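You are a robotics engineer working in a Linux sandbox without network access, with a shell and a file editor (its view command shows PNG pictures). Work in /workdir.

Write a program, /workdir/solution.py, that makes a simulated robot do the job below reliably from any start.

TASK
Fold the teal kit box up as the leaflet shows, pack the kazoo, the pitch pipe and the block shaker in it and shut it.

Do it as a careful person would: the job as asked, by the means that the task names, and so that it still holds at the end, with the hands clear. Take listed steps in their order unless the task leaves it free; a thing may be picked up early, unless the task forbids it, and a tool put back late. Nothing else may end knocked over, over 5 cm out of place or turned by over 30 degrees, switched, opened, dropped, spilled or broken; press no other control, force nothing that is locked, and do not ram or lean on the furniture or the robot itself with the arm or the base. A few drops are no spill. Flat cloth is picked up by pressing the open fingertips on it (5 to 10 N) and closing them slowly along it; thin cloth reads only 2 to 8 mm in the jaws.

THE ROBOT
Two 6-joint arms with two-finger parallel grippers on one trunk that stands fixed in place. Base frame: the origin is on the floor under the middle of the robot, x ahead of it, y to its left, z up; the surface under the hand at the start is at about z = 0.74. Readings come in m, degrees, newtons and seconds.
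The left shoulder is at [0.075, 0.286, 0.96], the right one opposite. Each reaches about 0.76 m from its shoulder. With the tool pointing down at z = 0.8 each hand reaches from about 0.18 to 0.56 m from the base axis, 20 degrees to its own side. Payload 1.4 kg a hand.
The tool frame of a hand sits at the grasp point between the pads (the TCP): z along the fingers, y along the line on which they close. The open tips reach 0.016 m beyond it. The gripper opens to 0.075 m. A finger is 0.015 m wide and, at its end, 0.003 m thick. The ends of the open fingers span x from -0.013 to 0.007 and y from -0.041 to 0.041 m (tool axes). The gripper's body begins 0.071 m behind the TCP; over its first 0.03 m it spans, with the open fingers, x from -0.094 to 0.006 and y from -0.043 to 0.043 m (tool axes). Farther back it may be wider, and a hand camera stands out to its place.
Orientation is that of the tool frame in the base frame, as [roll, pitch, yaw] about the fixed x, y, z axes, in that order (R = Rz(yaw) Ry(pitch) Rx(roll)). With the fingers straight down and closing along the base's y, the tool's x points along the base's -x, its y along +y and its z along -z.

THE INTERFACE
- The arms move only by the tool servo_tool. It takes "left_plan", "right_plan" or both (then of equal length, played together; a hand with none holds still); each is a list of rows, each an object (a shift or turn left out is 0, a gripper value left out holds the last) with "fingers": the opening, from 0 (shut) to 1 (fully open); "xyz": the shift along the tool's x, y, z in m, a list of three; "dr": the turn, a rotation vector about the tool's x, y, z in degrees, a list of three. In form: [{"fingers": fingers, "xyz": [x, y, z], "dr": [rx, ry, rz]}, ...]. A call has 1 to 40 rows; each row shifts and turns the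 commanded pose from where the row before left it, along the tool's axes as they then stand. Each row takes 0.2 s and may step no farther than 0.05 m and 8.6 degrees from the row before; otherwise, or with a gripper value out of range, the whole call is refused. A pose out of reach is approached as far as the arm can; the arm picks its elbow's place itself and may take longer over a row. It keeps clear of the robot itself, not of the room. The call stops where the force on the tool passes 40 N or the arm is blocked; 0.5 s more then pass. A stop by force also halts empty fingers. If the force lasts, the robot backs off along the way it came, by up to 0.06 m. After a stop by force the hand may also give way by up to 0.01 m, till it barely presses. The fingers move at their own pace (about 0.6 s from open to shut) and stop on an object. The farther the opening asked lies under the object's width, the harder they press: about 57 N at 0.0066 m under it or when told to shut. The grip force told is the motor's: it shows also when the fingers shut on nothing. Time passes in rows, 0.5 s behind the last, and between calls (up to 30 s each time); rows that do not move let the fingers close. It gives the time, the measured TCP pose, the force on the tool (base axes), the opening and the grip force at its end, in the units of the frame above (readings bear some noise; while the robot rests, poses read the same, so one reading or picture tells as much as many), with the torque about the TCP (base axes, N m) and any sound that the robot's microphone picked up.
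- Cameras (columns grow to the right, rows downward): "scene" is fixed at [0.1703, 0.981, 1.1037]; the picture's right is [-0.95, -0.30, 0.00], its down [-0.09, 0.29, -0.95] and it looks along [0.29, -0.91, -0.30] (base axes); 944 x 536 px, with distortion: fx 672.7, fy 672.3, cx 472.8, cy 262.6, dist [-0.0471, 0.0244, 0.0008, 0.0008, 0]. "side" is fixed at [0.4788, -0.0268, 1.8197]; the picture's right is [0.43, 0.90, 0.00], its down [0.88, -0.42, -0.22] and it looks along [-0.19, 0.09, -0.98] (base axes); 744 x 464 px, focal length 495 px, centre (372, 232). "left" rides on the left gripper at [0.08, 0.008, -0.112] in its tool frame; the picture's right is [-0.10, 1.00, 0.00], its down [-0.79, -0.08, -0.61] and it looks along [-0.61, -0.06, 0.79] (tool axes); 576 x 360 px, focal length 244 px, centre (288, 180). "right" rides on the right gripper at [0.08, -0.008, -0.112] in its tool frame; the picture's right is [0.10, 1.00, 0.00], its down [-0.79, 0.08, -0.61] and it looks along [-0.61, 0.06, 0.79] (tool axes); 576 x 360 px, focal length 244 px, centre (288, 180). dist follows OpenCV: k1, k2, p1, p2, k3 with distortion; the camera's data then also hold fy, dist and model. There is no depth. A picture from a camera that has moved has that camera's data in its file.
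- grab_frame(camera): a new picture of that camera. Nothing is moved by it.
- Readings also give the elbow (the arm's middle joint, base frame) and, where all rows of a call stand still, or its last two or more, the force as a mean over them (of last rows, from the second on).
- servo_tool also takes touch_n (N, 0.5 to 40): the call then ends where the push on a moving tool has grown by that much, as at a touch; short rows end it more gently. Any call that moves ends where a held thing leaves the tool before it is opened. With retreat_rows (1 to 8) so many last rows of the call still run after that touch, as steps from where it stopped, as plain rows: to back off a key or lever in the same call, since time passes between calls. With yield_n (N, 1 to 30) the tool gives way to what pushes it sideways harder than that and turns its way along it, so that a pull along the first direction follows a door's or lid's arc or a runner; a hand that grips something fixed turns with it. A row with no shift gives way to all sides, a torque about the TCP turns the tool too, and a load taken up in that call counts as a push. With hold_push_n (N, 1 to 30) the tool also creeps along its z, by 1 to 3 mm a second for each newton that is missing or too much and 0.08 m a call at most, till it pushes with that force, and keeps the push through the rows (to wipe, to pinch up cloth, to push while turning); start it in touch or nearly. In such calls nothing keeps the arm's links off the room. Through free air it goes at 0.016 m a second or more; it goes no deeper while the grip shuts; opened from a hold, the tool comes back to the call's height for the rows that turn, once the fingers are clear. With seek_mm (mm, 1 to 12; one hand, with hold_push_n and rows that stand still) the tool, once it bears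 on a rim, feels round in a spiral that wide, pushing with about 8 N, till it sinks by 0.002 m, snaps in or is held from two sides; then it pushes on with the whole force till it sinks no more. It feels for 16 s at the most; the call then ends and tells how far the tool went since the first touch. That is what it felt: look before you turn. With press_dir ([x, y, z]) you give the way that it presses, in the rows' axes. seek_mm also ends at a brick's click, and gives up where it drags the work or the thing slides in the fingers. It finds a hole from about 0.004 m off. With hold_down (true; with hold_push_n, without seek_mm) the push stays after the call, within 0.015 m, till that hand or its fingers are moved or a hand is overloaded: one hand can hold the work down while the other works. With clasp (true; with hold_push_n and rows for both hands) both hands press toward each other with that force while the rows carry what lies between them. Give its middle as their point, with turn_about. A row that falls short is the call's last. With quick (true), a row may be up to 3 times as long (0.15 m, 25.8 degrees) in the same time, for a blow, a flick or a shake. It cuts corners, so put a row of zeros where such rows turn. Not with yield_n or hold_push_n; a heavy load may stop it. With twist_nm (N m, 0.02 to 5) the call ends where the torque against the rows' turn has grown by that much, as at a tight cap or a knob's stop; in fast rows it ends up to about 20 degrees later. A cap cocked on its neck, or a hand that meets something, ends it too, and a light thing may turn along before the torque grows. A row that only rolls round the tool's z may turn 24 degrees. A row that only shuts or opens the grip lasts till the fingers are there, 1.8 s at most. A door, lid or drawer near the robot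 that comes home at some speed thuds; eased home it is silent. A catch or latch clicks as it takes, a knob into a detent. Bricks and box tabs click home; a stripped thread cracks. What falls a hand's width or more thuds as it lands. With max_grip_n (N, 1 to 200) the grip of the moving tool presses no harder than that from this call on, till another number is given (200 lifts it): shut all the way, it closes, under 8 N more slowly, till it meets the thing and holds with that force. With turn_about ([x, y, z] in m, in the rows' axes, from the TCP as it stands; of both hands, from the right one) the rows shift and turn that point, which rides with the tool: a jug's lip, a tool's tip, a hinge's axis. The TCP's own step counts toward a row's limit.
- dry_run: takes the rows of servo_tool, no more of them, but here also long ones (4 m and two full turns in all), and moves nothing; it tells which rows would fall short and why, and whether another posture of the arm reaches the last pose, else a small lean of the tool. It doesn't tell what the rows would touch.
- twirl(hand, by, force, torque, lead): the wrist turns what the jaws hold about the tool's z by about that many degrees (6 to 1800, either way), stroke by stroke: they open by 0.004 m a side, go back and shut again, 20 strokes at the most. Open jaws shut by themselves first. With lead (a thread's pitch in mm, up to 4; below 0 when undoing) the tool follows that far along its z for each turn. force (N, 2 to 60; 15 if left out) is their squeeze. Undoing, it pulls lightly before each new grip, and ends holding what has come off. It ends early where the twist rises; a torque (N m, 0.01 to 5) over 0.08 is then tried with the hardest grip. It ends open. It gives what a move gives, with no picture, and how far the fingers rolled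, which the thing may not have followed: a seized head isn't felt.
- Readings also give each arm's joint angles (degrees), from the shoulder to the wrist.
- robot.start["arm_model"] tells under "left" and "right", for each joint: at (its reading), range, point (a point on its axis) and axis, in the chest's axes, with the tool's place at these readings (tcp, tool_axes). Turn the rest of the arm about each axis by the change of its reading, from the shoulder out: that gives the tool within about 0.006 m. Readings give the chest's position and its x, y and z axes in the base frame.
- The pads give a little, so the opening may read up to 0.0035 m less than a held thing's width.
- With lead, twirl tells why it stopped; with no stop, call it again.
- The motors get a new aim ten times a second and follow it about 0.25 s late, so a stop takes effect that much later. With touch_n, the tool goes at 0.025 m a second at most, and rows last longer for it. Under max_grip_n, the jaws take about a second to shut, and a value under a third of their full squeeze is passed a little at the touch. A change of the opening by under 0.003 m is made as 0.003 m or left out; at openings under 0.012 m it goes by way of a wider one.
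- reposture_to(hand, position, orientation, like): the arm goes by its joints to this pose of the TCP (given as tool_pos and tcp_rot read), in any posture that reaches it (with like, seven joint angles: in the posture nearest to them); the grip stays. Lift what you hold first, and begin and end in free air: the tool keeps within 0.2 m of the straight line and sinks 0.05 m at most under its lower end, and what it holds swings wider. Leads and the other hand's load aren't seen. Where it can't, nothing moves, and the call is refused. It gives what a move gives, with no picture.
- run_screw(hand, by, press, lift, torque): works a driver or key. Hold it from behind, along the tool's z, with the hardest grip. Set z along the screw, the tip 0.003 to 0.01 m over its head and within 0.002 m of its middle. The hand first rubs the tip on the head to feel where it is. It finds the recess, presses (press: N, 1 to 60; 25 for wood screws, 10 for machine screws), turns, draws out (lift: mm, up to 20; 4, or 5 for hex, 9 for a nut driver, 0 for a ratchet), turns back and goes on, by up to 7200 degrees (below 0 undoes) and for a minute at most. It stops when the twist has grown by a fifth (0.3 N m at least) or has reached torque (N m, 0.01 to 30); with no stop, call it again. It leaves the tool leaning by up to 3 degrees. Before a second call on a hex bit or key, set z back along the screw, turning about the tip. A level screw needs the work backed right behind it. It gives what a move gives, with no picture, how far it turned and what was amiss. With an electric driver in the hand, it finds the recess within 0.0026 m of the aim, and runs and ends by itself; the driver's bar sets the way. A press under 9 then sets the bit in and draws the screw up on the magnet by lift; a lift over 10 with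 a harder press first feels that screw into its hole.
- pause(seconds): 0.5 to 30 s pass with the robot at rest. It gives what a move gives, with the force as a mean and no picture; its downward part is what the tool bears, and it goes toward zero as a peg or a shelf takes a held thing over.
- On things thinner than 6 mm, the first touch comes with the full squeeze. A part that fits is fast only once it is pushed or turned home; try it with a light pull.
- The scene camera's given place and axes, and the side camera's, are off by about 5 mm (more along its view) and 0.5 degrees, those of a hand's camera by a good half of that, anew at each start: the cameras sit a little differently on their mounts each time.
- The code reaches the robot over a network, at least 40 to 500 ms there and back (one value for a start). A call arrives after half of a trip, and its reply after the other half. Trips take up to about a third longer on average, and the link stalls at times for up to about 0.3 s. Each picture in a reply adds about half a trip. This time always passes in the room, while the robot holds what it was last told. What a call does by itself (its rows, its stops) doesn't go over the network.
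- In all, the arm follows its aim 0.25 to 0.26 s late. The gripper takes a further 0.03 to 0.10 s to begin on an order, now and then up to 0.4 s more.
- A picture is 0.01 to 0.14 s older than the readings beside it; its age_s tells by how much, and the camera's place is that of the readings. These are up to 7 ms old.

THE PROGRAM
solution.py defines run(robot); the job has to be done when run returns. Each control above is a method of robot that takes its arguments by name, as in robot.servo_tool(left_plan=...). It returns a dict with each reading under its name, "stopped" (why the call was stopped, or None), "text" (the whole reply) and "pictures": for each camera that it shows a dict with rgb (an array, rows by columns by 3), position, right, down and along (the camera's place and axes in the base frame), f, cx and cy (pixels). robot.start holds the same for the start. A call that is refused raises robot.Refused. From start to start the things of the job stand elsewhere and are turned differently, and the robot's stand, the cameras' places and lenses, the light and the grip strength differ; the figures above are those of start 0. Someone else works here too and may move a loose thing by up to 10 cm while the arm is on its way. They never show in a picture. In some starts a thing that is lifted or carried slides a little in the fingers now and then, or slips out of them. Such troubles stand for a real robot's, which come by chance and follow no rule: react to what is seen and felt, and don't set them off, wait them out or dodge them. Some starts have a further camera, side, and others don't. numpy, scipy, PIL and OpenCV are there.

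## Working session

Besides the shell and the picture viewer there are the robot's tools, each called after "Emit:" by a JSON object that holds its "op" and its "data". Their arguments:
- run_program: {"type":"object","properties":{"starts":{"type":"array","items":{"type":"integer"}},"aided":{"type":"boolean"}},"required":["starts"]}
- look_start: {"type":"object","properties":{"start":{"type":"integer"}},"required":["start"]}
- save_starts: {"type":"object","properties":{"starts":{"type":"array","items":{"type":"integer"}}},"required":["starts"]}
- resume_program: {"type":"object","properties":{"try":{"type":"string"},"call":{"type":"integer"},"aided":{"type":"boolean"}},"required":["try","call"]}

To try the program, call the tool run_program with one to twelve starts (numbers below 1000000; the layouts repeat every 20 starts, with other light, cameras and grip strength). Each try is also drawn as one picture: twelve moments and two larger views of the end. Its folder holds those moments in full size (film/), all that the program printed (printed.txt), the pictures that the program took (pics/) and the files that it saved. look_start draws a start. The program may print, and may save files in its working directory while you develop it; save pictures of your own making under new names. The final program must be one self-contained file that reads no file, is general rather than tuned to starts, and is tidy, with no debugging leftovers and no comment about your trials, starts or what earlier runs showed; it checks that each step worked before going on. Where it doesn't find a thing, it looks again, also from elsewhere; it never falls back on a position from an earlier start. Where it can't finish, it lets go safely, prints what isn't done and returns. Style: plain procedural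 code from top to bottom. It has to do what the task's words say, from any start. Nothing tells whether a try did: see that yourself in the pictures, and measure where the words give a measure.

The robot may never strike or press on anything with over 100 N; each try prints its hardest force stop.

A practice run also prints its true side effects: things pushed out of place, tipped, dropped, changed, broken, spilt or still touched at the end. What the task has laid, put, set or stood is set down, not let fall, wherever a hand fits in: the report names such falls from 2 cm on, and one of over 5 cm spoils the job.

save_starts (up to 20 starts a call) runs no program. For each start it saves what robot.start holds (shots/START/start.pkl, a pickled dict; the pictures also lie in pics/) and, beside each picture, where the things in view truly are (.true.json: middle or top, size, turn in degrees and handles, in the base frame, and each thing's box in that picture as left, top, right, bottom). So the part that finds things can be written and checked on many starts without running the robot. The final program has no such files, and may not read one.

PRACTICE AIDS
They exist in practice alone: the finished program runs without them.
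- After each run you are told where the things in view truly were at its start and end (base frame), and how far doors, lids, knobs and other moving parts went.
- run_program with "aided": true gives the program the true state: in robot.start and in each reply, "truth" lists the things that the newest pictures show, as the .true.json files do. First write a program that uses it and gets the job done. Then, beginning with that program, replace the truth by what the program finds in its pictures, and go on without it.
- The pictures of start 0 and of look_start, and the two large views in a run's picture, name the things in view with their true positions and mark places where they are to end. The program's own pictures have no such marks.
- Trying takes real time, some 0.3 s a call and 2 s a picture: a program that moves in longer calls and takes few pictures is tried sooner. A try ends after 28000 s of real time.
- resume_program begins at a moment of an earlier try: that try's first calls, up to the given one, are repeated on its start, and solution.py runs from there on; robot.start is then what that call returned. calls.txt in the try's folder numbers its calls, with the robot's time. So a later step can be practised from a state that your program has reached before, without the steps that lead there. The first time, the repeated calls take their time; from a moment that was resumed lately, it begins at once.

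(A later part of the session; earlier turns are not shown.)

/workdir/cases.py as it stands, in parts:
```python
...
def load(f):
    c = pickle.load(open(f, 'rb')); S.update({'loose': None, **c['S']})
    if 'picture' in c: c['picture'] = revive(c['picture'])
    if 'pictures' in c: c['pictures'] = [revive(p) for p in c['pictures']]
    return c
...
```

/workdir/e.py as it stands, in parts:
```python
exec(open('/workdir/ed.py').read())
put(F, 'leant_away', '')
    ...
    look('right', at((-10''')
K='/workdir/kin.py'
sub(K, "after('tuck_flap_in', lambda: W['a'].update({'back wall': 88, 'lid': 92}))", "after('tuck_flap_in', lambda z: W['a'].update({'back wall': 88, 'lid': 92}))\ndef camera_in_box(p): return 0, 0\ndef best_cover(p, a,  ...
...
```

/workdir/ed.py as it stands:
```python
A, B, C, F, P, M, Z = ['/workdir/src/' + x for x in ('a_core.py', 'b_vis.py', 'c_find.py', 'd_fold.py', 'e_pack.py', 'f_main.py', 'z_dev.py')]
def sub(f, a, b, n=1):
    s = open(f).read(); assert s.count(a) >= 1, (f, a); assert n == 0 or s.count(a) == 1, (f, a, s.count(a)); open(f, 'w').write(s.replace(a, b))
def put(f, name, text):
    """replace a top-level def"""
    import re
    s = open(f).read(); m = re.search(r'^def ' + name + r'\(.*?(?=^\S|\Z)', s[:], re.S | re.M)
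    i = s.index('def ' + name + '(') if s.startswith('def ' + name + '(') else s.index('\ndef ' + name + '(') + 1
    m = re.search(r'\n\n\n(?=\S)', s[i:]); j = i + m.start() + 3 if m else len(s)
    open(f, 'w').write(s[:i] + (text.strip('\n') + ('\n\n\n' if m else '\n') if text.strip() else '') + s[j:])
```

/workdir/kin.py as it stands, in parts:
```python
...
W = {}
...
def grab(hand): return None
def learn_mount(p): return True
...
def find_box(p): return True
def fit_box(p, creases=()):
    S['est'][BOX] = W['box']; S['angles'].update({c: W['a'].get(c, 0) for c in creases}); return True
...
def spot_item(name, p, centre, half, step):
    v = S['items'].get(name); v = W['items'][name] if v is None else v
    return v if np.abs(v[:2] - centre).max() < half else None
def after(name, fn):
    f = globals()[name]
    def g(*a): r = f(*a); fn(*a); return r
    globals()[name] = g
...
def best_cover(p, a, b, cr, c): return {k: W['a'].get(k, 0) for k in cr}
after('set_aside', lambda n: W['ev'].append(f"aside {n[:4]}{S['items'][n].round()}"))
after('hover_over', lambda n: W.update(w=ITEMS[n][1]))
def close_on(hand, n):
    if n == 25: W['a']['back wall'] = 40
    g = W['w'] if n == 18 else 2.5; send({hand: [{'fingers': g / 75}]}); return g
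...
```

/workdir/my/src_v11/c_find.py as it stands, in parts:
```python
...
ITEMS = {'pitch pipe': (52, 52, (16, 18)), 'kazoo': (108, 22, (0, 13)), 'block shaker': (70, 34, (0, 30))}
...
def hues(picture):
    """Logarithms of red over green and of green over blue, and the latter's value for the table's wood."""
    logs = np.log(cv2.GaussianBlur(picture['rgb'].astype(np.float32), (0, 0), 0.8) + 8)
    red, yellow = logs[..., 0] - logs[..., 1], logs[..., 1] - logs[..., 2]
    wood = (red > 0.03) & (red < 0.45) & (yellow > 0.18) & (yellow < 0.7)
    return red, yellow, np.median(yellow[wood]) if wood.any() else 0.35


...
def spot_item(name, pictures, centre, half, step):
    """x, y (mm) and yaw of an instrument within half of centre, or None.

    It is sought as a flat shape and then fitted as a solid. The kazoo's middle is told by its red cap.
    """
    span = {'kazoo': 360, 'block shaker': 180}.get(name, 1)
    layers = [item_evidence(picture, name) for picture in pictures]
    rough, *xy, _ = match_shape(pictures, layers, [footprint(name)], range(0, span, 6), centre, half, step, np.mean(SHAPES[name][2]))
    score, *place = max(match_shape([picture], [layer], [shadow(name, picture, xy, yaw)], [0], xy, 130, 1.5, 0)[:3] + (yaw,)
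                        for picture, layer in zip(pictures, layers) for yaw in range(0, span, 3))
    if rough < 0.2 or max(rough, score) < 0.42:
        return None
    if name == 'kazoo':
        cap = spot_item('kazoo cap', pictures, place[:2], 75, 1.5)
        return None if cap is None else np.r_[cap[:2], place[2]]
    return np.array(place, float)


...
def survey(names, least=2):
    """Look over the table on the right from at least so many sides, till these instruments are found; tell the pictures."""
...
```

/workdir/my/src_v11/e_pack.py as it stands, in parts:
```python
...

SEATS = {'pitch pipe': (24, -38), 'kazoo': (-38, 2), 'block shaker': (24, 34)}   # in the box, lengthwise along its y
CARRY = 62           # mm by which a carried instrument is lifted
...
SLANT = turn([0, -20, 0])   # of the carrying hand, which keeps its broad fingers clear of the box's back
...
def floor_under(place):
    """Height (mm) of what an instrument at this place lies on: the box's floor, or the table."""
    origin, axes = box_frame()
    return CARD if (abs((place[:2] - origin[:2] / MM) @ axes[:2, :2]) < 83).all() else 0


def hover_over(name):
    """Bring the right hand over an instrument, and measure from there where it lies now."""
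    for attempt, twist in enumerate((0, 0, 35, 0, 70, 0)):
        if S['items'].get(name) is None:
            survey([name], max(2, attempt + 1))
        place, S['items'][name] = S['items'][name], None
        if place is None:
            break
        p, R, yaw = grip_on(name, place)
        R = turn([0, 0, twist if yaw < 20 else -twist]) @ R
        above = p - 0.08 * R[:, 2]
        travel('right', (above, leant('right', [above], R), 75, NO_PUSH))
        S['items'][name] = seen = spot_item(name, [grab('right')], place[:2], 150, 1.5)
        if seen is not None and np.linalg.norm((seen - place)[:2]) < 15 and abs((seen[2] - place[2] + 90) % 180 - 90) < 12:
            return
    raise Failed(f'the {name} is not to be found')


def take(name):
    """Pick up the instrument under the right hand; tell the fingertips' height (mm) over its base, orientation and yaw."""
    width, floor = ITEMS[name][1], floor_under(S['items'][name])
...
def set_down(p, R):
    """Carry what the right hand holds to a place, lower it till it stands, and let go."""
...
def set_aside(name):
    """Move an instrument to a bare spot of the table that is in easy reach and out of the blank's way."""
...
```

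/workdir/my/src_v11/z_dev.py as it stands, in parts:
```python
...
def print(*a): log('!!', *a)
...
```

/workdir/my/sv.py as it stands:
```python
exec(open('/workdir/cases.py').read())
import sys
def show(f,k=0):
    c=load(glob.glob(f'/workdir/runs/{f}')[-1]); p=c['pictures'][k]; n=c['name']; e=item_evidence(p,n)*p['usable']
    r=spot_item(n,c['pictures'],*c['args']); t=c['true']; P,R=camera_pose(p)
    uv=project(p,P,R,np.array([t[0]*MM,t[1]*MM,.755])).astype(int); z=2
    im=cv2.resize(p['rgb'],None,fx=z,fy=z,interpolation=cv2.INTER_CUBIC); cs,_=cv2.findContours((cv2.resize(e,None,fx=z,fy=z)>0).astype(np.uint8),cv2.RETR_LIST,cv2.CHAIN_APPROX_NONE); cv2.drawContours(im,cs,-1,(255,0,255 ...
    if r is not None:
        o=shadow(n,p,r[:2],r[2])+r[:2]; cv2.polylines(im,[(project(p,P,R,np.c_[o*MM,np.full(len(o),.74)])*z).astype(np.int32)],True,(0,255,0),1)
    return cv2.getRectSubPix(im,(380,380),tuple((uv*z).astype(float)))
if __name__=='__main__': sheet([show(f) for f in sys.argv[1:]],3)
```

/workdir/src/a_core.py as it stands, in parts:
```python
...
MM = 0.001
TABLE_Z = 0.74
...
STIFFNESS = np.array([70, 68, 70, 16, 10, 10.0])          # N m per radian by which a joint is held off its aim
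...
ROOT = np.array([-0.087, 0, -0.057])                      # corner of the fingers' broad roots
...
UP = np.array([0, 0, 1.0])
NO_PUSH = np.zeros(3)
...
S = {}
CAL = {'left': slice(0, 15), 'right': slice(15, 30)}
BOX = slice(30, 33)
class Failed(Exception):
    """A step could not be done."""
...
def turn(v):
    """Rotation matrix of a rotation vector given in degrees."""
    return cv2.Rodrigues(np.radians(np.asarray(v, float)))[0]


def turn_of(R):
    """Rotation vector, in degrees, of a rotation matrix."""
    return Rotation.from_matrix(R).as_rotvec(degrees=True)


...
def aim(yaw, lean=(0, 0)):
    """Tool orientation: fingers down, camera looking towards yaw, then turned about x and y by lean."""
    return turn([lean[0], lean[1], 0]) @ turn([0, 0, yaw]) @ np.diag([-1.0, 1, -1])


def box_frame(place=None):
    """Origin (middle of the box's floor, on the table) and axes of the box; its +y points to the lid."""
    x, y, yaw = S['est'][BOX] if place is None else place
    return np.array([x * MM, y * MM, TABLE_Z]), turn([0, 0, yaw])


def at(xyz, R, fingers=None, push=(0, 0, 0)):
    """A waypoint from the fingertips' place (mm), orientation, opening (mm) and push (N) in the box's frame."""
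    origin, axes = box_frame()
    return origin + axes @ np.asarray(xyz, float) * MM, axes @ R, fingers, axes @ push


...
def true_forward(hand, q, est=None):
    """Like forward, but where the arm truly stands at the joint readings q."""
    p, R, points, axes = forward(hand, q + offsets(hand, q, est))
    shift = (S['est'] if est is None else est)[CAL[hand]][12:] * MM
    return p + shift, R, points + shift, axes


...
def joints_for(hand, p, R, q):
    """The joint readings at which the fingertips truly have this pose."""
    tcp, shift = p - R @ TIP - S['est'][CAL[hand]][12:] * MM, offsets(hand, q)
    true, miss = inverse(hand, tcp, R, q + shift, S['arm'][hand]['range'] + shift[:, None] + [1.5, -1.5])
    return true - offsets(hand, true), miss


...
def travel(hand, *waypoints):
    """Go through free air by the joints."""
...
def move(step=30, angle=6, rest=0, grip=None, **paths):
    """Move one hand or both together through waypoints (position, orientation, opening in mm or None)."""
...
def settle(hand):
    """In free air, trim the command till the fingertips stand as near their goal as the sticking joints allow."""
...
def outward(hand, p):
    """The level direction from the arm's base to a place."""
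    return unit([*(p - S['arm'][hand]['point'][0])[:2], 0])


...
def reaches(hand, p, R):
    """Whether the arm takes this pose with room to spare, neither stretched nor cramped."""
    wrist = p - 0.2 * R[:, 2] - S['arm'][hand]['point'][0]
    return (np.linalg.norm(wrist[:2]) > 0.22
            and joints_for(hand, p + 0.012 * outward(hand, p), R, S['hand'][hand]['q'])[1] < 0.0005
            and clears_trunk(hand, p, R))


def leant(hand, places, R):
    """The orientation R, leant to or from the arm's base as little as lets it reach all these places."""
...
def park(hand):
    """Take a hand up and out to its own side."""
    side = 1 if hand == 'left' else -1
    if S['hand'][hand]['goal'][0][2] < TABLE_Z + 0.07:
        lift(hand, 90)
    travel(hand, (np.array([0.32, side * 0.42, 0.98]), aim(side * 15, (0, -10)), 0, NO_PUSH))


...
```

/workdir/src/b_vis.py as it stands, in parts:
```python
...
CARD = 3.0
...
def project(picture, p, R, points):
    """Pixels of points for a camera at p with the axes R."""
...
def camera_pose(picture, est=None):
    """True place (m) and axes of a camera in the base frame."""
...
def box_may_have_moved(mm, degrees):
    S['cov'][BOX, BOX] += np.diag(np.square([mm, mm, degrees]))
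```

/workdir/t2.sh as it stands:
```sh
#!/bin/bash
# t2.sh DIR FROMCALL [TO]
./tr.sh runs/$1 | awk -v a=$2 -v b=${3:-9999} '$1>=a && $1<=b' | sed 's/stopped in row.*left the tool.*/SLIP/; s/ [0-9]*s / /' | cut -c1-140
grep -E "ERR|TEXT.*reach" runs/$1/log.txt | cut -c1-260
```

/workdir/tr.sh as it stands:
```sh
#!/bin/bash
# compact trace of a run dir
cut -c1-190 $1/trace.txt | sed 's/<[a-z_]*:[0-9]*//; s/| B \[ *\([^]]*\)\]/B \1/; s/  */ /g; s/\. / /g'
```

View /workdir/my/m.png

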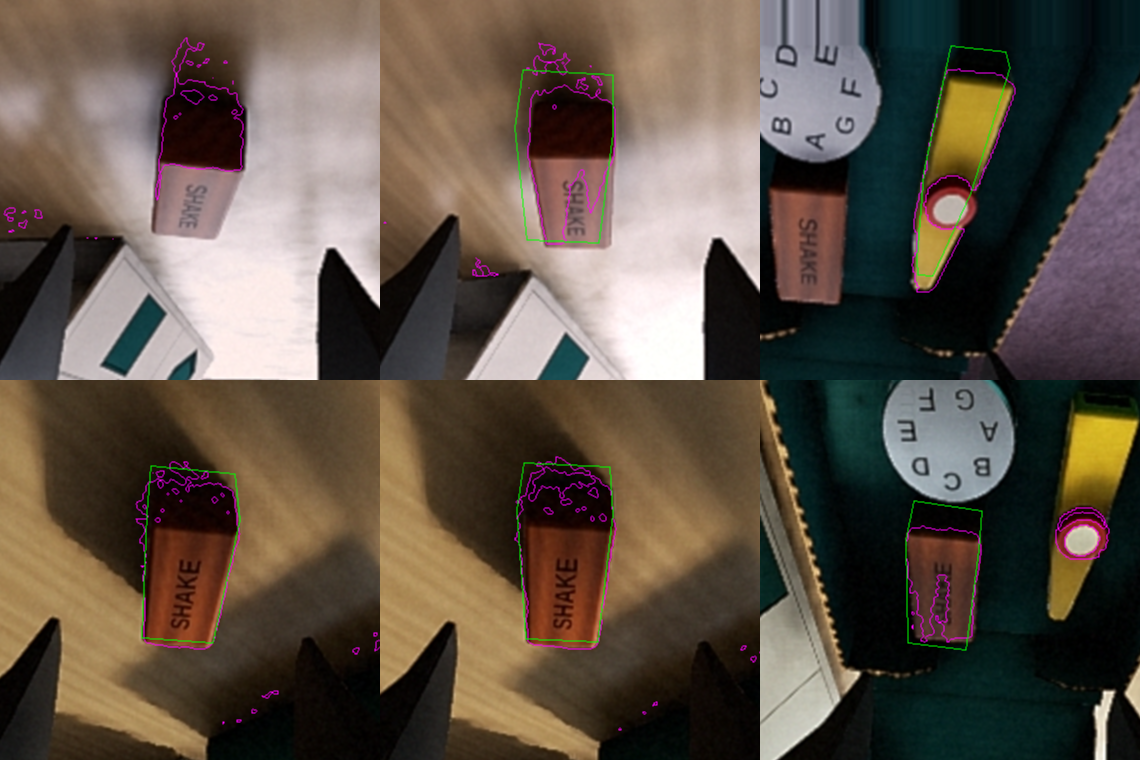

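```bash
cd /workdir && grep -B6 -A6 "short by" runs/099_start14/log.txt | cut -c1-200; ./t2.sh 099_start14 326 335; python3 - <<'EOF'
exec(open('/workdir/cases.py').read())
s,d=pickle.load(open(f'runs/099_start14/st_6.pkl','rb')); S.update(s)
print(S['est'][CAL['right']])
q=S['hand']['right']['q']
for z in (14,50,100):
    p,R,*_=at((-55,-82,z),aim(0,(0,22))); q,m=joints_for('right',p,R,q); print(q,m)
    P,Q,pts,ax=true_forward('right',q); print('  give',np.degrees(np.cross(ax,P+Q@ROOT-pts)@np.array([0,0,-20])/STIFFNESS))
for lean,y,z in ((22,-148,112),(46,-70,77),(40,-53,47),(34,-88,15)):
    R=aim(0,(lean,0)); p,R,*_=at(np.array([-48,y,z])-R[:,1]*30,R); q,m=joints_for('right',p,R,q); print(lean,q,m)
EOF
```

```text
[317 939s real 903] == 6 raise_front_wall | nS78 nFE84 FW51 nBE94 fBE82 fS90 fFE87 IW34 | box [353.  49.  -1.]
   resume 6 at 317
  320 fit r ok 232/349 d[ 4. -4. -0.]  box [350.  49.  -1.] err [-3.  0.  0.]
   TEXT stopped in row 5 (right hand): the held thing left the tool; the commanded pose is now the measured one
   TEXT stopped in row 1 (right hand): the held thing left the tool; the commanded pose is now the measured one
   SOUND heard: click, click
   TEXT right hand out of reach, approached as far as the arm can: row 1 (row 1: the arm can't take that pose from this posture; short by 0.0 m and 9.0 degrees)
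[356 1018s real 1013] == 7 lock_front_wall | nS89 nFE90 FW90 nBE94 WT79 fBE82 fS90 fFE90 IW100 | box [353.  49.  -1.]
   resume 7 at 357
  359 fit l ok 145/171 d[-8.  1.  1.]  box [356.  49.  -1.] err [ 3. -0.  0.]
!! Trying to fold the lid's wings and flap up: a move was cut short (row 1 steps farther than a row can; nothing moved).
[359 1024s real 1019] FAILED | nS89 nFE90 FW90 nBE94 WT79 fBE82 fS90 fFE90 IW100 | box [353.  49.  -1.] | l [-17.3  72.1 139.5] g74.9 | r [ -54.3 -484.1  204.1] g0.0
  369 fit l ok 158/184 d[-0.  1.  1.]  box [356.  48.  -1.] err [ 3. -1.  0.]
326 insist:274 | nS82 nFE91 WT11 IW104 B 353 49 -1 | r[-54.5 -71.8 25.3] g43.0/2 F[-1 -3 7.] 
327 insist:274 | nS83 WT16 IW112 B 353 49 -1 | r[-54.7 -71.9 24.4] g31.8/5 F[-2 -4 10.] 
328 insist:274 | nS86 nFE90 FW90 WT34 IW118 B 353 49 -1 | r[-52.9 -76.3 21.1] g21.3/8 F[-1 -2 7.] 
329 insist:274 | nS87 FW90 WT45 IW121 B 353 49 -1 | r[-51.5 -79 19.1] g15.0/3 F[ 1 -0 0.] SLIP
330 insist:274 | B 353 49 -1 | l[86.4 38.1 9.6] g2.4/27 F[ 2 0 10.] 
331 insist:274 | IW122 B 353 49 -1 | r[-51.5 -79.7 17.5] g15.0/2 F[-2 -2 4.] 
332 insist:274 | B 353 49 -1 | r[-42.3 -81 16.8] g15.0/3 F[-1 -1 1.] 
333 insist:274 | B 353 49 -1 | r[-47.1 -79.2 14.1] g15.0/3 F[4 2 4.] 
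334 insist:274 | WT47 B 353 49 -1 | r[-50.6 -79.7 9.7] g15.0/2 F[2 0 4.] 
335 insist:274 | B 353 49 -1 | r[-49.1 -80.1 10.6] g15.0/2 F[-1 -1 2.] SLIP
   TEXT right hand out of reach, approached as far as the arm can: row 1 (row 1: the arm can't take that pose from this posture; short by 0.0 m and 9.0 degrees)
[  1.48  -0.46   0.14   9.12  -1.51  -0.69  -3.57  -2.37   2.07   0.24   0.04   0.14  41.4  -12.98  -4.77]
[40.84 50.94 86.5  49.49 76.83 41.11] 6.938976732424432e-08
  give [ 0.    6.59  3.04 -1.6   0.08 -0.01]
[40.84 46.67 85.12 55.12 76.83 41.11] 7.299042750551072e-06
  give [ 0.    6.59  3.26 -1.6   0.08 -0.01]
[40.84 41.92 81.18 63.78 76.83 41.11] 7.708523192976806e-08
  give [ 0.    6.59  3.51 -1.6   0.08 -0.01]
22 [ 23.64   5.51 129.78  25.23  71.72  27.78] 3.289273120264785e-06
46 [ 27.59  20.64 140.39 -17.6   52.66  39.65] 4.886366825952956e-06
40 [ 32.48  26.08 136.53 -17.56  59.39  42.29] 1.2697823617991815e-05
34 [ 28.91  28.98 137.78 -15.34  62.74  36.23] 7.466995039198779e-06
```

```bash
cd /workdir && grep -H "short by" runs/09[0-9]_*/log.txt | sed -E 's/hand out of reach, approached as far as the arm can//' | cut -c1-220; python3 - <<'EOF'
exec(open('/workdir/ed.py').read())
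put(C,'look','''
def measure_box(picture, creases=()):
    """Fit the box near where it last stood, or else wherever the picture shows it; tell if that worked."""
    box_may_have_moved(3, 1)
    known = S['est'].copy(), S['cov'].copy()
    if fit_box(picture, creases) or (find_box([picture]) and fit_box(picture, creases)):
        return True
    S['est'], S['cov'] = known
    return False


def look(hand, waypoint, *creases):
    """Look at the box from a waypoint, or failing that from places near it; measure its place and these creases."""
    side = 1 if hand == 'left' else -1
    for shift in ((0, 0, 0), (-10, 25, 50), (-20, -25, 100), (-30, 60, 20)):
        p = waypoint[0] + np.array(shift) * [1, side, 1] * MM
        try:
            travel(hand, (p, leant(hand, [p], waypoint[1]), 75, NO_PUSH))
        except Failed:
            continue
        picture = grab(hand)
        if S['mounted'].count(hand) < 2 and learn_mount(picture):
            S['mounted'].append(hand)
        if measure_box(picture, creases):
            return picture
    raise Failed('the box does not look as it should')
''')
sub(C,"    if rough < 0.2 or max(rough, score) < 0.42:","    if rough < 0.2 or max(rough, score) < 0.42 or np.linalg.norm(np.subtract(place[:2], xy)) > 45:")

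put(P,'grip_on','''
def grip_on(name, place):
    """Place and orientation of the right hand's fingertips round an instrument, and the hand's yaw."""
    p = np.array([*place[:2], floor_under(place) + 3]) * MM + TABLE_Z * UP
    radial = np.degrees(np.arctan2(*outward('right', p)[1::-1]))
    off = (place[2] - radial + 90) % 180 - 90
    offs = (0, -radial) if name == 'pitch pipe' else (off, off - 180 * np.sign(off))
    leans = sorted(product((0, 8, -8, 16, -16, 24, -24), range(-30, 56, 5)), key=lambda lean: 3 * abs(lean[0]) + abs(lean[1]))
    for (side, back), off in product(leans, offs):
        R = aim(radial + off) @ SLANT @ turn([0, back, 0]) @ turn([side, 0, 0])
        if all(reaches('right', p + shift * MM, R) for shift in (0, CARRY * UP, -45 * R[:, 2])):
            return p + abs(R[2, 1]) * (ITEMS[name][1] / 2 + 10) * MM * UP, R, radial + off
    raise Failed(f'the {name} is out of reach')
''')
put(P,'awkward','''
def awkward(R, yaw):
    """Whether a grip is far from the slant that suits the box."""
    side, back, _ = turn_of((aim(yaw) @ SLANT).T @ R)
    return abs(side) > 4 or not -12 < back < 7
''')
put(P,'hover_over','''
def hover_over(name):
    """Bring the right hand over an instrument, measure from there where it lies now, and tell the grip on it."""
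    for attempt, twist in enumerate((0, 0, 35, 0, 70, 35)):
        if S['items'].get(name) is None:
            survey([name], max(2, attempt + 1))
        place, S['items'][name] = S['items'][name], None
        if place is None:
            break
        p, R, yaw = grip_on(name, place)
        view = turn([0, 0, twist if yaw < 20 else -twist]) @ R
        above = p - 0.08 * view[:, 2]
        travel('right', (above, leant('right', [above], view), 75, NO_PUSH))
        S['items'][name] = seen = spot_item(name, [grab('right')], place[:2], 150, 1.5)
        if seen is not None:
            shift, turned = np.r_[(seen - place)[:2], 0], 0 if name == 'pitch pipe' else (seen[2] - place[2] + 90) % 180 - 90
            if np.linalg.norm(shift) < 15 and abs(turned) < 12:
                return p + shift * MM, turn([0, 0, turned]) @ R, yaw + turned
    raise Failed(f'the {name} is not to be found')
''')
put(P,'take','''
def take(name, p, R):
    """Pick up the instrument under the right hand with this grip; tell the fingertips' height (mm) over its base."""
    width = ITEMS[name][1]
    wide = min(75, width + 24)
    move(step=15, grip=200, right=[(p - back * MM * R[:, 2], R, wide, NO_PUSH) for back in (45, 32)])
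    settle('right')
    move(step=6, right=[(p, R, wide, NO_PUSH)])
    if abs(close_on('right', 18) - width) > 7:
        raise Failed(f'the fingers missed the {name}')
    S['source'] = p, R
    move(step=10, right=[(p + CARRY * MM * UP, R, None, NO_PUSH)])
    return (p[2] - TABLE_Z) / MM - floor_under(p / MM)
''')
sub(P,"""    hover_over(name)
    height, R, yaw = take(name)
    p = np.r_[spots[0], height] * MM + TABLE_Z * UP
""","""    p, R, yaw = hover_over(name)
    p = np.r_[spots[0], take(name, p, R)] * MM + TABLE_Z * UP
""")
EOF
sed -n '/^def set_aside/,/^def behind_lid/p' src/e_pack.py; sed -n 60,100p kin.py
```

```text
runs/091_start12/log.txt:   TEXT left : row 20 (row 20: the arm would meet the other arm; short by 0.016 m and 1.0 degrees)
runs/092_start2/log.txt:   TEXT right : row 1 (row 1: the arm can't take that pose from this posture; short by 0.0 m and 6.0 degrees)
runs/092_start6/log.txt:   TEXT left : row 3 (row 3: the arm would meet the other arm; short by 0.007 m and 0.0 degrees)
runs/092_start6/log.txt:   TEXT left : row 3 (row 3: the arm would meet the other arm; short by 0.006 m and 0.0 degrees)
runs/092_start6/log.txt:   TEXT left : row 3 (row 3: the arm would meet the other arm; short by 0.006 m and 0.0 degrees)
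runs/095_start9/log.txt:   TEXT left : row 6 (row 6: the arm would meet the other arm; short by 0.005 m and 1.0 degrees)
runs/098_start14/log.txt:   TEXT right : row 1 (row 1: the arm would meet the robot's body; short by 0.006 m and 2.0 degrees) / stops so far: 1, the hardest at 40 N
runs/098_start14/log.txt:   TEXT right : row 1 (row 1: the arm would meet the robot's body; short by 0.007 m and 1.0 degrees) / stops so far: 1, the hardest at 40 N
runs/098_start14/log.txt:   TEXT right : row 1 (row 1: the arm would meet the robot's body; short by 0.007 m and 2.0 degrees) / stops so far: 1, the hardest at 40 N
runs/098_start14/log.txt:   TEXT right : row 1 (row 1: the arm would meet the robot's body; short by 0.006 m and 2.0 degrees) / stops so far: 1, the hardest at 40 N
runs/099_start14/log.txt:   TEXT right : row 1 (row 1: the arm can't take that pose from this posture; short by 0.0 m and 9.0 degrees)
def set_aside(name):
    """Move an instrument to a bare spot of the table that is in easy reach and out of the blank's way."""
    others = [place[:2] for other, place in S['items'].items() if other != name and place is not None]
    spots = [spot for spot in S['bare spots'] if all(np.linalg.norm(spot - other) > 95 for other in others)]
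    if not spots:
        raise Failed(f'there is no room to set the {name} aside')
    p, R, yaw = hover_over(name)
    p = np.r_[spots[0], take(name, p, R)] * MM + TABLE_Z * UP
    turns = sorted(range(-90, 91, 15), key=lambda degrees: abs(yaw + degrees - 10))
    for degrees in turns:
        if all(reaches('right', p + z * UP, turn([0, 0, degrees]) @ R) for z in (0, CARRY * MM)):
            set_down(p, turn([0, 0, degrees]) @ R)
            S['items'][name] = np.r_[spots[0], yaw + degrees]
            return
    raise Failed(f'the {name} cannot be set aside')


def in_the_way(name):
    """Whether the blank would come near an instrument as it slides to where it is folded."""
    length, width, _ = ITEMS[name]
    place, first = S['items'][name], S['est'][BOX]
    ends = place[:2] + np.outer([-1, 0, 1], turn([0, 0, place[2]])[:2, 0]) * (length - width) / 2
    for share in np.linspace(0.2, 1, 9):
        x, y, yaw = first + share * (np.array([min(WORK_X, S['room'] - 152), FRONT_Y, 0]) - first)
        rim = RIM[:, :2] @ turn([0, 0, yaw])[:2, :2].T + (x, y)
        if np.linalg.norm(rim[:, None] - ends, axis=2).min() < width / 2 + 32 * share:
            return True
    return False


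def make_room():
    """Set aside the instruments that lie in the way of the folding."""
    for name in sorted(ITEMS, key=lambda name: S['items'][name][0] if S['items'].get(name) is not None else 0):
        if S['items'].get(name) is not None and in_the_way(name):
            set_aside(name)
    park('right')


def look_into_box():
    """Measure the box's place from the right hand, and tell which instruments lie on its floor."""
    picture = look('right', at((0, -20, 130), aim(90) @ SLANT))
    origin, axes = box_frame()
    packed = []
    for name in ITEMS:
        place = spot_item(name, [picture], origin[:2] / MM, 130, 1.5)
        if place is not None:
            S['items'][name] = place
            length, width, _ = ITEMS[name]
            ends = place[:2] + np.outer([-1, 1], turn([0, 0, place[2]])[:2, 0]) * (length - width) / 2
            if (abs((ends - origin[:2] / MM) @ axes[:2, :2] - [0, 4]) < np.array([79, 81]) - width / 2).all():
                packed.append(name)
    return packed


def pack():
    """Set the instruments down in the box, one after the other, till all three are seen in it."""
    park('left')
    for _ in range(7):
        packed = look_into_box()
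        missing = [name for name in SEATS if name not in packed]
        if not missing:
            return
        name = missing[0]
        hover_over(name)
        if awkward(name):
            set_aside(name)
            hover_over(name)
        height, R, yaw = take(name)
        half_turned, R = (turn([0, 0, share * (90 - yaw)]) @ R for share in (0.5, 1))
        over = at((*SEATS[name], CARRY + height), R)
        move(step=18, right=[((S['hand']['right']['goal'][0] + over[0]) / 2, half_turned, None, NO_PUSH), over])
        box_may_have_moved(3, 1)
        fit_box(grab('right'))
        p, R, *_ = at((*SEATS[name], CARD + height), R)
        set_down(p, R)
        S['items'][name] = np.r_[p[:2] / MM, S['est'][BOX][2] + 90]
    raise Failed(f"not in the box: {', '.join(missing)}")


def behind_lid(wall, lid, up, lean, clear=0):
    if abs(a) > 1: W['ev'].append(f'tip{a:.0f}')
    return Q
def print(*a): W['ev'].append(' '.join(map(str, a)))
import builtins
for k in map(int, sys.argv[2:] or range(20)):
    T = things(k); b = T['teal kit box']; W.clear()
    W.update(box=np.array([b['centre'][0] * 1000, b['centre'][1] * 1000, b['yaw']]), a={}, ev=[], gap=float(sys.argv[1]),
             items={n: np.array([T[n]['centre'][0] * 1000, T[n]['centre'][1] * 1000, T[n]['yaw'] % 180]) if n in T else np.array([400, -330., 0]) for n in ITEMS})
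    r = Kin(k); _b = begin
    def begin(robot, _b=_b): _b(robot); S['est'][BOX] = W['box']
    try: run(r)
    except Exception: builtins.print(traceback.format_exc()[-700:])
    begin = _b
    builtins.print(k, r.calls, f"{r.r['time']:.0f}s x>{W['minr']:.3f} dry{W.get('dry', 0)}", '; '.join(W['ev']).replace('The box is folded, packed and shut.', 'OK'))
```

```bash
cd /workdir && python3 - <<'EOF'
exec(open('/workdir/ed.py').read())
put(P,'look_into_box','''
def look_into_box():
    """Measure the box's place from the right hand, and tell which instruments lie on its floor."""
    picture = look('right', at((0, -45, 105), aim(90, (8, 0))))
    origin, axes = box_frame()
    packed = []
    for name, (length, width, _) in ITEMS.items():
        place = spot_item(name, [picture], origin[:2] / MM, 130, 1.5)
        if place is not None and floor_under(place):
            S['items'][name] = place
            ends = place[:2] + np.outer([-1, 1], turn([0, 0, place[2]])[:2, 0]) * (length - width) / 2
            if (abs((ends - origin[:2] / MM) @ axes[:2, :2] - [0, 4]) < np.array([79, 81]) - width / 2).all():
                packed.append(name)
    return packed
''')
put(P,'pack','''
def pack():
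    """Set the instruments down in the box, one after the other, till all three are seen in it."""
    park('left')
    for _ in range(7):
        packed = look_into_box()
        missing = [name for name in SEATS if name not in packed]
        if not missing:
            return
        name = missing[0]
        p, R, yaw = hover_over(name)
        if awkward(R, yaw):
            set_aside(name)
            p, R, yaw = hover_over(name)
        height = take(name, p, R)
        half_turned, R = (turn([0, 0, share * (90 - yaw)]) @ R for share in (0.5, 1))
        before = at((SEATS[name][0], -120, CARRY + height), R)
        move(step=18, right=[((S['hand']['right']['goal'][0] + before[0]) / 2, half_turned, None, NO_PUSH), before])
        measure_box(grab('right'))
        p, R, *_ = at((*SEATS[name], CARD + height), R)
        set_down(p, R)
        S['items'][name] = np.r_[p[:2] / MM, S['est'][BOX][2] + 90]
    raise Failed(f"not in the box: {', '.join(missing)}")
''')
sub(P,"SEATS = {'pitch pipe': (24, -38), 'kazoo': (-38, 2), 'block shaker': (24, 34)}","SEATS = {'pitch pipe': (24, -39), 'kazoo': (-38, 2), 'block shaker': (24, 32)}")
sub('/workdir/kin.py',"after('hover_over', lambda n: W.update(w=ITEMS[n][1]))","after('hover_over', lambda n: W.update(w=ITEMS[n][1]))")
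EOF
time python3 kin.py 40 0 1 3 5 6 9 15 19 2>&1 | cut -c1-250; python3 spots.py '099_*' 2>&1 | cut -c1-420
```

```text
0 437 1568s x>0.247 dry54 aside pitc[ 370. -210.   16.]; aside bloc[ 365. -305.    9.]; slide[365. 100.]; slide[360.  40.]; slide[378.  40.]; OK
1 508 1701s x>0.223 dry199 slide[317. 100.]; slide[341. 100.]; slide[334. 100.]; slide[349.  40.]; slide[329.  40.]; slide[361.  40.]; aside pitc[ 370. -210.   11.]; aside kazo[ 370. -210.  -13.]; Trying to pack the instruments: the right hand cannot
3 503 1658s x>0.209 dry160 slide[324. 100.]; slide[348. 100.]; slide[341. 100.]; slide[356.  40.]; slide[336.  40.]; slide[368.  40.]; aside kazo[ 405. -250.   12.]; Trying to pack the instruments: the right hand cannot reach [0.33, 0.043, 0.805].; a
5 445 1583s x>0.217 dry75 aside pitc[ 370. -210.   15.]; slide[347. 100.]; slide[365. 100.]; slide[360.  40.]; slide[378.  40.]; aside pitc[ 370. -210.   15.]; OK
6 438 1573s x>0.249 dry50 aside kazo[ 370. -210.   11.]; slide[365. 100.]; slide[360.  40.]; slide[378.  40.]; aside bloc[ 370. -210.  -30.]; OK
9 469 1559s x>0.242 dry107 slide[365. 100.]; slide[360.  40.]; slide[378.  40.]; aside kazo[ 370. -210.    6.]; Trying to pack the instruments: the right hand cannot reach [0.34, 0.043, 0.805].; aside kazo[ 370. -210.    6.]; Trying to pack the instr
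15 437 1544s x>0.240 dry69 slide[365. 100.]; slide[360.  40.]; slide[378.  40.]; aside pitc[ 360. -205.    9.]; aside bloc[ 370. -210.    5.]; OK
19 411 1501s x>0.249 dry31 slide[365. 100.]; slide[360.  40.]; slide[378.  40.]; OK
pitch pipe 98 33 missed [('099_25_1051_119', 372), ('099_25_675_84', 150), ('099_25_753_92', 150), ('099_15_641_77', 150), ('099_25_819_96', 150), ('099_25_949_108', 150)]
  low  [('099_1_593_68', 1, 150, 0.3, 0.31), ('099_25_1044_118', 1, 150, 0.34, 0.33), ('099_24_535_71', 3, 372, 0.35, 0.42), ('099_29_022_8', 2, 372, 0.42, 0.61), ('099_15_674_82', 1, 150, 0.42, 0.39)]
  fp   [('099_11_559_64', 1, 130, 0.5, 0.36), ('099_1_581_63', 1, 130, 0.48, 0.34), ('099_24_523_66', 1, 130, 0.47, 0.35), ('099_29_511_62', 1, 130, 0.47, 0.33)]
kazoo 67 28 missed [('099_11_592_75', 150)]
  low  [('099_39_585_80', 1, 150, 0.52, 0.51), ('099_25_031_12', 3, 372, 0.57, 0.48), ('099_25_034_15', 4, 372, 0.57, 0.48), ('099_25_037_18', 5, 372, 0.57, 0.49), ('099_25_029_9', 2, 372, 0.58, 0.46)]
  fp   [('099_24_552_76', 1, 130, 0.09, 0.1), ('099_1_618_74', 1, 130, 0.09, 0.1), ('099_1_581_64', 1, 130, 0.09, 0.1), ('099_3_652_77', 1, 130, 0.09, 0.1)]
  yaw close [2. 3. 3. 3. 3. 4.] far [nan  1.  2.  2.  2.  6.]
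block shaker 51 41 missed [('099_7_030_13', 372), ('099_39_609_88', 150)]
  low  [('099_7_028_10', 2, 372, 0.13, 0.15), ('099_3_765_98', 1, 150, 0.31, 0.6), ('099_13_541_79', 1, 150, 0.31, 0.48), ('099_39_616_90', 1, 150, 0.35, 0.58), ('099_3_763_97', 1, 130, 0.4, 0.61)]
  fp   [('099_7_030_13', 3, 372, 0.18, 0.17), ('099_26_595_82', 1, 130, 0.13, 0.09), ('099_14_553_67', 1, 130, 0.13, 0.09), ('099_13_539_78', 1, 130, 0.13, 0.09)]
  yaw close [3. 3. 3. 3. 6. 7.] far [3. 3. 4. 4. 4. 6.]
real	0m40.058s
user	0m39.922s
sys	0m0.088s
```

```bash
cd /workdir && python3 kin.py 40 1 3 9 2>&1 | cut -c1-900; python3 my/sv.py '099_start1/c/spot_593_68*' '099_start15/c/spot_641_77*' '099_start15/c/spot_674_82*' '099_start11/c/spot_592_75*' '099_start7/c/spot_028_10*' '099_start25/c/spot_029_9*'
```

```text
1 508 1701s x>0.223 dry199 slide[317. 100.]; slide[341. 100.]; slide[334. 100.]; slide[349.  40.]; slide[329.  40.]; slide[361.  40.]; aside pitc[ 370. -210.   11.]; aside kazo[ 370. -210.  -13.]; Trying to pack the instruments: the right hand cannot reach [0.321, -0.026, 0.805].; aside kazo[ 370. -210.  -13.]; Trying to pack the instruments: the right hand cannot reach [0.321, -0.026, 0.805].; aside kazo[ 370. -210.  -13.]; Trying to pack the instruments: the right hand cannot reach [0.321, -0.026, 0.805].; aside kazo[ 370. -210.  -13.]; Trying to pack the instruments: the right hand cannot reach [0.321, -0.026, 0.805].; Not done: pack the instruments; shut the lid.
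3 503 1658s x>0.209 dry160 slide[324. 100.]; slide[348. 100.]; slide[341. 100.]; slide[356.  40.]; slide[336.  40.]; slide[368.  40.]; aside kazo[ 405. -250.   12.]; Trying to pack the instruments: the right hand cannot reach [0.33, 0.043, 0.805].; aside kazo[ 405. -250.   12.]; Trying to pack the instruments: the right hand cannot reach [0.33, 0.043, 0.805].; aside kazo[ 405. -250.   12.]; Trying to pack the instruments: the right hand cannot reach [0.33, 0.043, 0.805].; aside kazo[ 405. -250.   12.]; Trying to pack the instruments: the right hand cannot reach [0.33, 0.043, 0.805].; Not done: pack the instruments; shut the lid.
9 469 1559s x>0.242 dry107 slide[365. 100.]; slide[360.  40.]; slide[378.  40.]; aside kazo[ 370. -210.    6.]; Trying to pack the instruments: the right hand cannot reach [0.34, 0.043, 0.805].; aside kazo[ 370. -210.    6.]; Trying to pack the instruments: the right hand cannot reach [0.34, 0.043, 0.805].; aside kazo[ 370. -210.    6.]; Trying to pack the instruments: the right hand cannot reach [0.34, 0.043, 0.805].; aside kazo[ 370. -210.    6.]; Trying to pack the instruments: the right hand cannot reach [0.34, 0.043, 0.805].; Not done: pack the instruments; shut the lid.
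```

View /workdir/my/m.png

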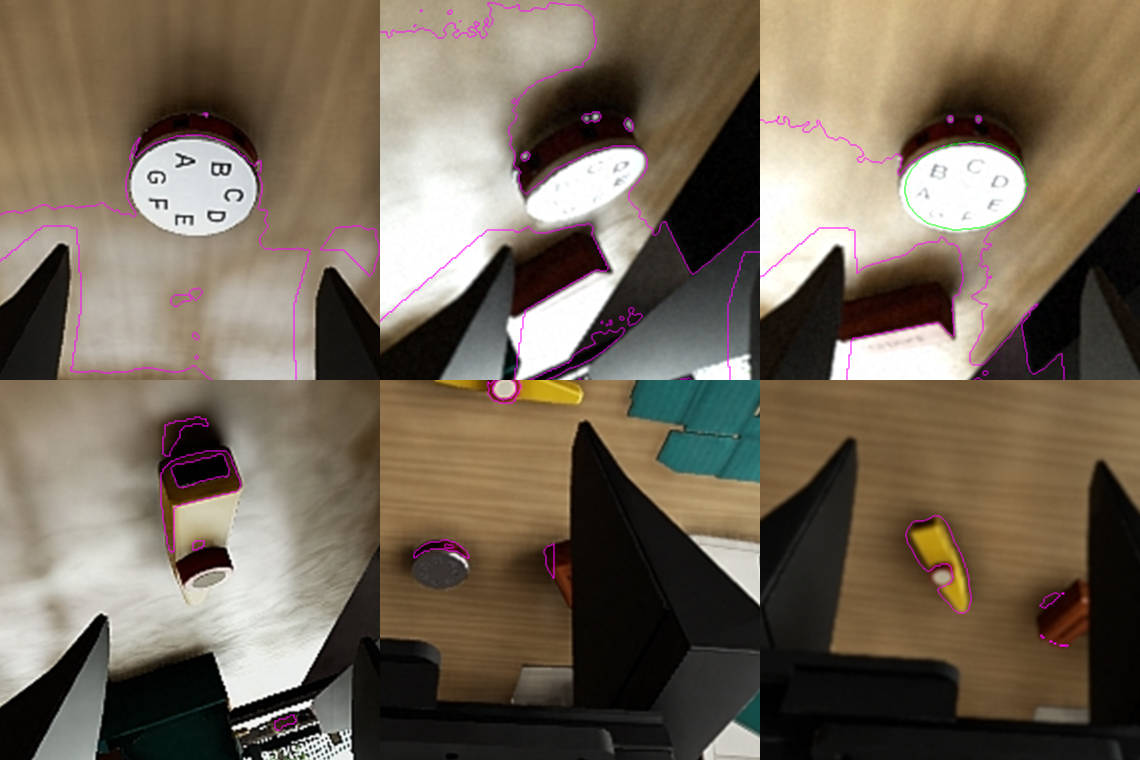

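```bash
cd /workdir && sed -e 's/^import builtins/import builtins\n_solve=solve\ndef solve(h,poses):\n    try: return _solve(h,poses)\n    except Failed:\n        q=S["hand"][h]["q"]; builtins.print(traceback.format_stack()[-3:-1], q.round())\n        for p,R,*_ in poses: q,m=joints_for(h,p,R,q); builtins.print(p.round(3),R[:,2].round(2),q.round(),round(m,4))\n        raise SystemExit/' kin.py > my/kin2.py; python3 my/kin2.py 40 9 | cut -c1-400; python3 - <<'EOF'
exec(open('/workdir/cases.py').read())
_m=match_shape
def match_shape(*a): r=_m(*a); L.append(r); return r
out=[]
for f in sorted(glob.glob('runs/099_*/c/spot_*')):
    c=pickle.load(open(f,'rb'))
    if c['name']!='kazoo' or c['args'][1]<300: continue
    c=load(f); L=[]; r=spot_item('kazoo cap',c['pictures'],c['true'][:2],75,1.5)
    out.append(f"{f[14:30]} {L[0][0]:.2f} {max(l[0] for l in L[1:]):.2f}")
print('; '.join(out))
EOF
```

```text
['  File "<string>", line 1434, in set_down\n', '  File "<string>", line 269, in move\n'] [ 49.  43.  85.  62.  99. -38.]
[ 0.336 -0.061  0.805] [-0.01 -0.26 -0.97] [ 50.  46.  80.  65.  99. -37.] 0.0
[ 0.337 -0.044  0.805] [-0.01 -0.26 -0.97] [ 51.  50.  74.  68.  99. -36.] 0.0
[ 0.338 -0.026  0.805] [-0.01 -0.26 -0.97] [ 53.  53.  67.  71.  99. -34.] 0.0
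[ 0.338 -0.009  0.805] [-0.01 -0.26 -0.97] [ 54.  57.  60.  75.  98. -33.] 0.0
[0.339 0.008 0.805] [-0.01 -0.26 -0.97] [ 55.  62.  51.  79.  98. -32.] 0.0
[0.339 0.026 0.805] [-0.01 -0.26 -0.97] [ 56.  68.  39.  85.  98. -31.] 0.0
[0.34  0.043 0.805] [-0.01 -0.26 -0.97] [ 57.  82.   9.  86.  98. -30.] 0.0456
1/c/spot_029_9.p 0.80 0.90; 11/c/spot_028_9. 0.80 0.91; 11/c/spot_597_76 0.74 0.89; 13/c/spot_024_9. 0.82 0.88; 14/c/spot_023_9. 0.48 0.55; 15/c/spot_027_9. 0.60 0.67; 24/c/spot_022_9. 0.80 0.89; 24/c/spot_024_12 0.80 0.89; 25/c/spot_029_9. 0.28 0.38; 25/c/spot_031_12 0.28 0.38; 25/c/spot_034_15 0.28 0.38; 25/c/spot_037_18 0.31 0.50; 26/c/spot_022_9. 0.66 0.69; 29/c/spot_022_9. 0.68 0.44; 3/c/spot_028_9.p 0.53 0.84; 39/c/spot_022_9. 0.82 0.92; 39/c/spot_590_81 0.83 0.89; 7/c/spot_028_9.p 0.78 0.91; 7/c/spot_030_12. 0.80 0.91; 7/c/spot_033_15. 0.80 0.91
```

```bash
cd /workdir && python3 - <<'EOF'
exec(open('/workdir/ed.py').read())
sub('/workdir/kin.py',"after('set_aside', lambda n: W['ev']","after('set_aside', lambda n: W['items'].update({n: S['items'][n]}) or W['ev']")
put(P,'hover_over','''
def hover_over(name):
    """Bring the right hand over an instrument, measure from there where it lies now, and tell the grip on it.

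    The view is turned only so far along the table, which glares in that direction.
    """
    for attempt, limit in enumerate((35, 35, 0, 70, 35, 0)):
        if S['items'].get(name) is None:
            survey([name], max(2, attempt + 1))
        place, S['items'][name] = S['items'][name], None
        if place is None:
            break
        p, R, yaw = grip_on(name, place)
        view = turn([0, 0, np.clip(yaw, -limit - 20, limit) - yaw]) @ R
        above = p - 0.08 * view[:, 2]
        travel('right', (above, leant('right', [above], view), 75, NO_PUSH))
        S['items'][name] = seen = spot_item(name, [grab('right')], place[:2], 150, 1.5)
        if seen is not None:
            shift = np.r_[(seen - place)[:2], 0]
            turned = 0 if name == 'pitch pipe' else (seen[2] - place[2] + 90) % 180 - 90
            if np.linalg.norm(shift) < 15 and abs(turned) < 12:
                return p + shift * MM, turn([0, 0, turned]) @ R, yaw + turned
    raise Failed(f'the {name} is not to be found')
''')
sub(P,"""    move(step=15, grip=200, right=[(p - back * MM * R[:, 2], R, wide, NO_PUSH) for back in (45, 32)])
""","""    travel('right', (p + CARRY * MM * UP, R, None, NO_PUSH))
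    move(step=15, grip=200, right=[(p - back * MM * R[:, 2], R, wide, NO_PUSH) for back in (45, 32)])
""")
EOF
python3 kin.py 40 0 1 3 5 6 9 11 15 19 2>&1 | cut -c1-330
python3 - <<'EOF'
exec(open('/workdir/cases.py').read())
c=load('runs/099_start25/c/spot_029_9.pkl')
for p in c['pictures']:
    red,y,w=hues(p); u,v=project(p,*camera_pose(p),np.array([.502,-.173,.762])).astype(int); print(u,v,w,np.median(red[(y>.18)&(y<.7)&(red>.03)&(red<.45)]), p['usable'][v,u]); print((red[v-14:v+15:2,u-14:u+15:2]*10).round().astype(int))
EOF
```

```text
0 438 1558s x>0.242 dry49 aside pitc[ 370. -210.   16.]; aside bloc[ 365. -305.    9.]; slide[365. 100.]; slide[360.  40.]; slide[378.  40.]; OK
1 467 1646s x>0.223 dry129 slide[317. 100.]; slide[341. 100.]; slide[334. 100.]; slide[349.  40.]; slide[329.  40.]; slide[361.  40.]; aside pitc[ 370. -210.   11.]; aside kazo[ 370. -210.  -13.]; OK
3 454 1608s x>0.209 dry97 slide[324. 100.]; slide[348. 100.]; slide[341. 100.]; slide[356.  40.]; slide[336.  40.]; slide[368.  40.]; aside kazo[ 405. -250.   12.]; OK
5 435 1559s x>0.217 dry56 aside pitc[ 370. -210.   15.]; slide[347. 100.]; slide[365. 100.]; slide[360.  40.]; slide[378.  40.]; OK
6 439 1559s x>0.249 dry47 aside kazo[ 370. -210.   11.]; slide[365. 100.]; slide[360.  40.]; slide[378.  40.]; aside bloc[ 370. -210.  -30.]; OK
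9 428 1533s x>0.242 dry44 slide[365. 100.]; slide[360.  40.]; slide[378.  40.]; aside kazo[ 370. -210.    6.]; OK
11 427 1531s x>0.249 dry53 slide[365. 100.]; slide[360.  40.]; slide[378.  40.]; aside kazo[ 355. -210.  -11.]; OK
15 440 1545s x>0.240 dry61 slide[365. 100.]; slide[360.  40.]; slide[378.  40.]; aside pitc[ 360. -205.    9.]; aside bloc[ 370. -210.    5.]; OK
19 414 1509s x>0.249 dry32 slide[365. 100.]; slide[360.  40.]; slide[378.  40.]; OK
270 208 0.3952279 0.22571898 1.0
[[2 2 2 2 2 2 2 2 2 3 3 2 2 3 2]
 [3 2 2 2 2 2 2 2 2 2 3 3 2 2 2]
 [3 3 3 3 2 2 2 2 2 2 3 3 2 2 2]
 [4 3 3 3 3 3 3 3 2 2 2 3 2 2 2]
 [3 3 3 3 5 6 8 7 4 2 2 3 3 2 2]
 [3 3 4 6 7 6 6 9 6 2 2 3 3 2 2]
 [3 3 5 6 3 1 1 3 5 2 2 2 3 2 3]
 [3 3 5 3 1 1 1 1 3 2 1 2 2 3 2]
 [3 3 4 3 1 1 1 2 3 2 1 2 2 2 2]
 [3 3 3 4 3 2 2 2 3 2 1 2 2 2 2]
 [3 3 3 3 3 3 2 2 2 2 2 2 2 2 2]
 [3 3 3 3 3 3 2 2 2 2 2 2 2 2 2]
 [3 3 3 3 3 3 3 2 2 2 2 2 2 2 2]
 [2 2 2 2 3 3 3 3 2 2 2 2 2 2 2]
 [3 3 2 2 2 2 2 3 2 2 2 2 2 2 2]]
149 122 0.3910718 0.22429514 1.0
[[ 3  3  3  3  4  4  5  4  4  3  3  3  3  3  3]
 [ 3  3  3  4  5  6  8  9  6  4  3  3  3  3  3]
 [ 3  3  4  5  7  9 11 11 13 13  8  4  3  3  3]
 [ 4  4  4  5  8  6  4  4  6 10 14 10  4  3  3]
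 [ 4  4  3  4  5  2  1  1  2  3  8 15  9  4  3]
 [ 4  3  3  3  4  1  0  0  1  1  4 11 13  5  3]
 [ 3  3  3  3  3  1  0  0  0  1  2  8 12  4  2]
 [ 3  2  2  3  3  2  1  0  0  0  2  7  9  4  2]
 [ 2  2  2  2  3  3  2  1  1  1  3  8  7  4  3]
 [ 2  2  2  2  2  3  3  3  2  3  6  7  5  3  2]
 [ 2  2  2  2  2  2  2  2  2  2  4  4  3  2  2]
 [ 2  2  2  2  2  2  2  1  1  2  3  3  2  2  2]
 [ 2  2  2  2  2  2  2  2  2  2  2  2  2  2  2]
 [ 2  2  2  2  2  2  2  2  2  2  2  2  2  2  2]
 [ 2  2  2  2  2  2  2  2  2  2  2  2  2  2  2]]
```

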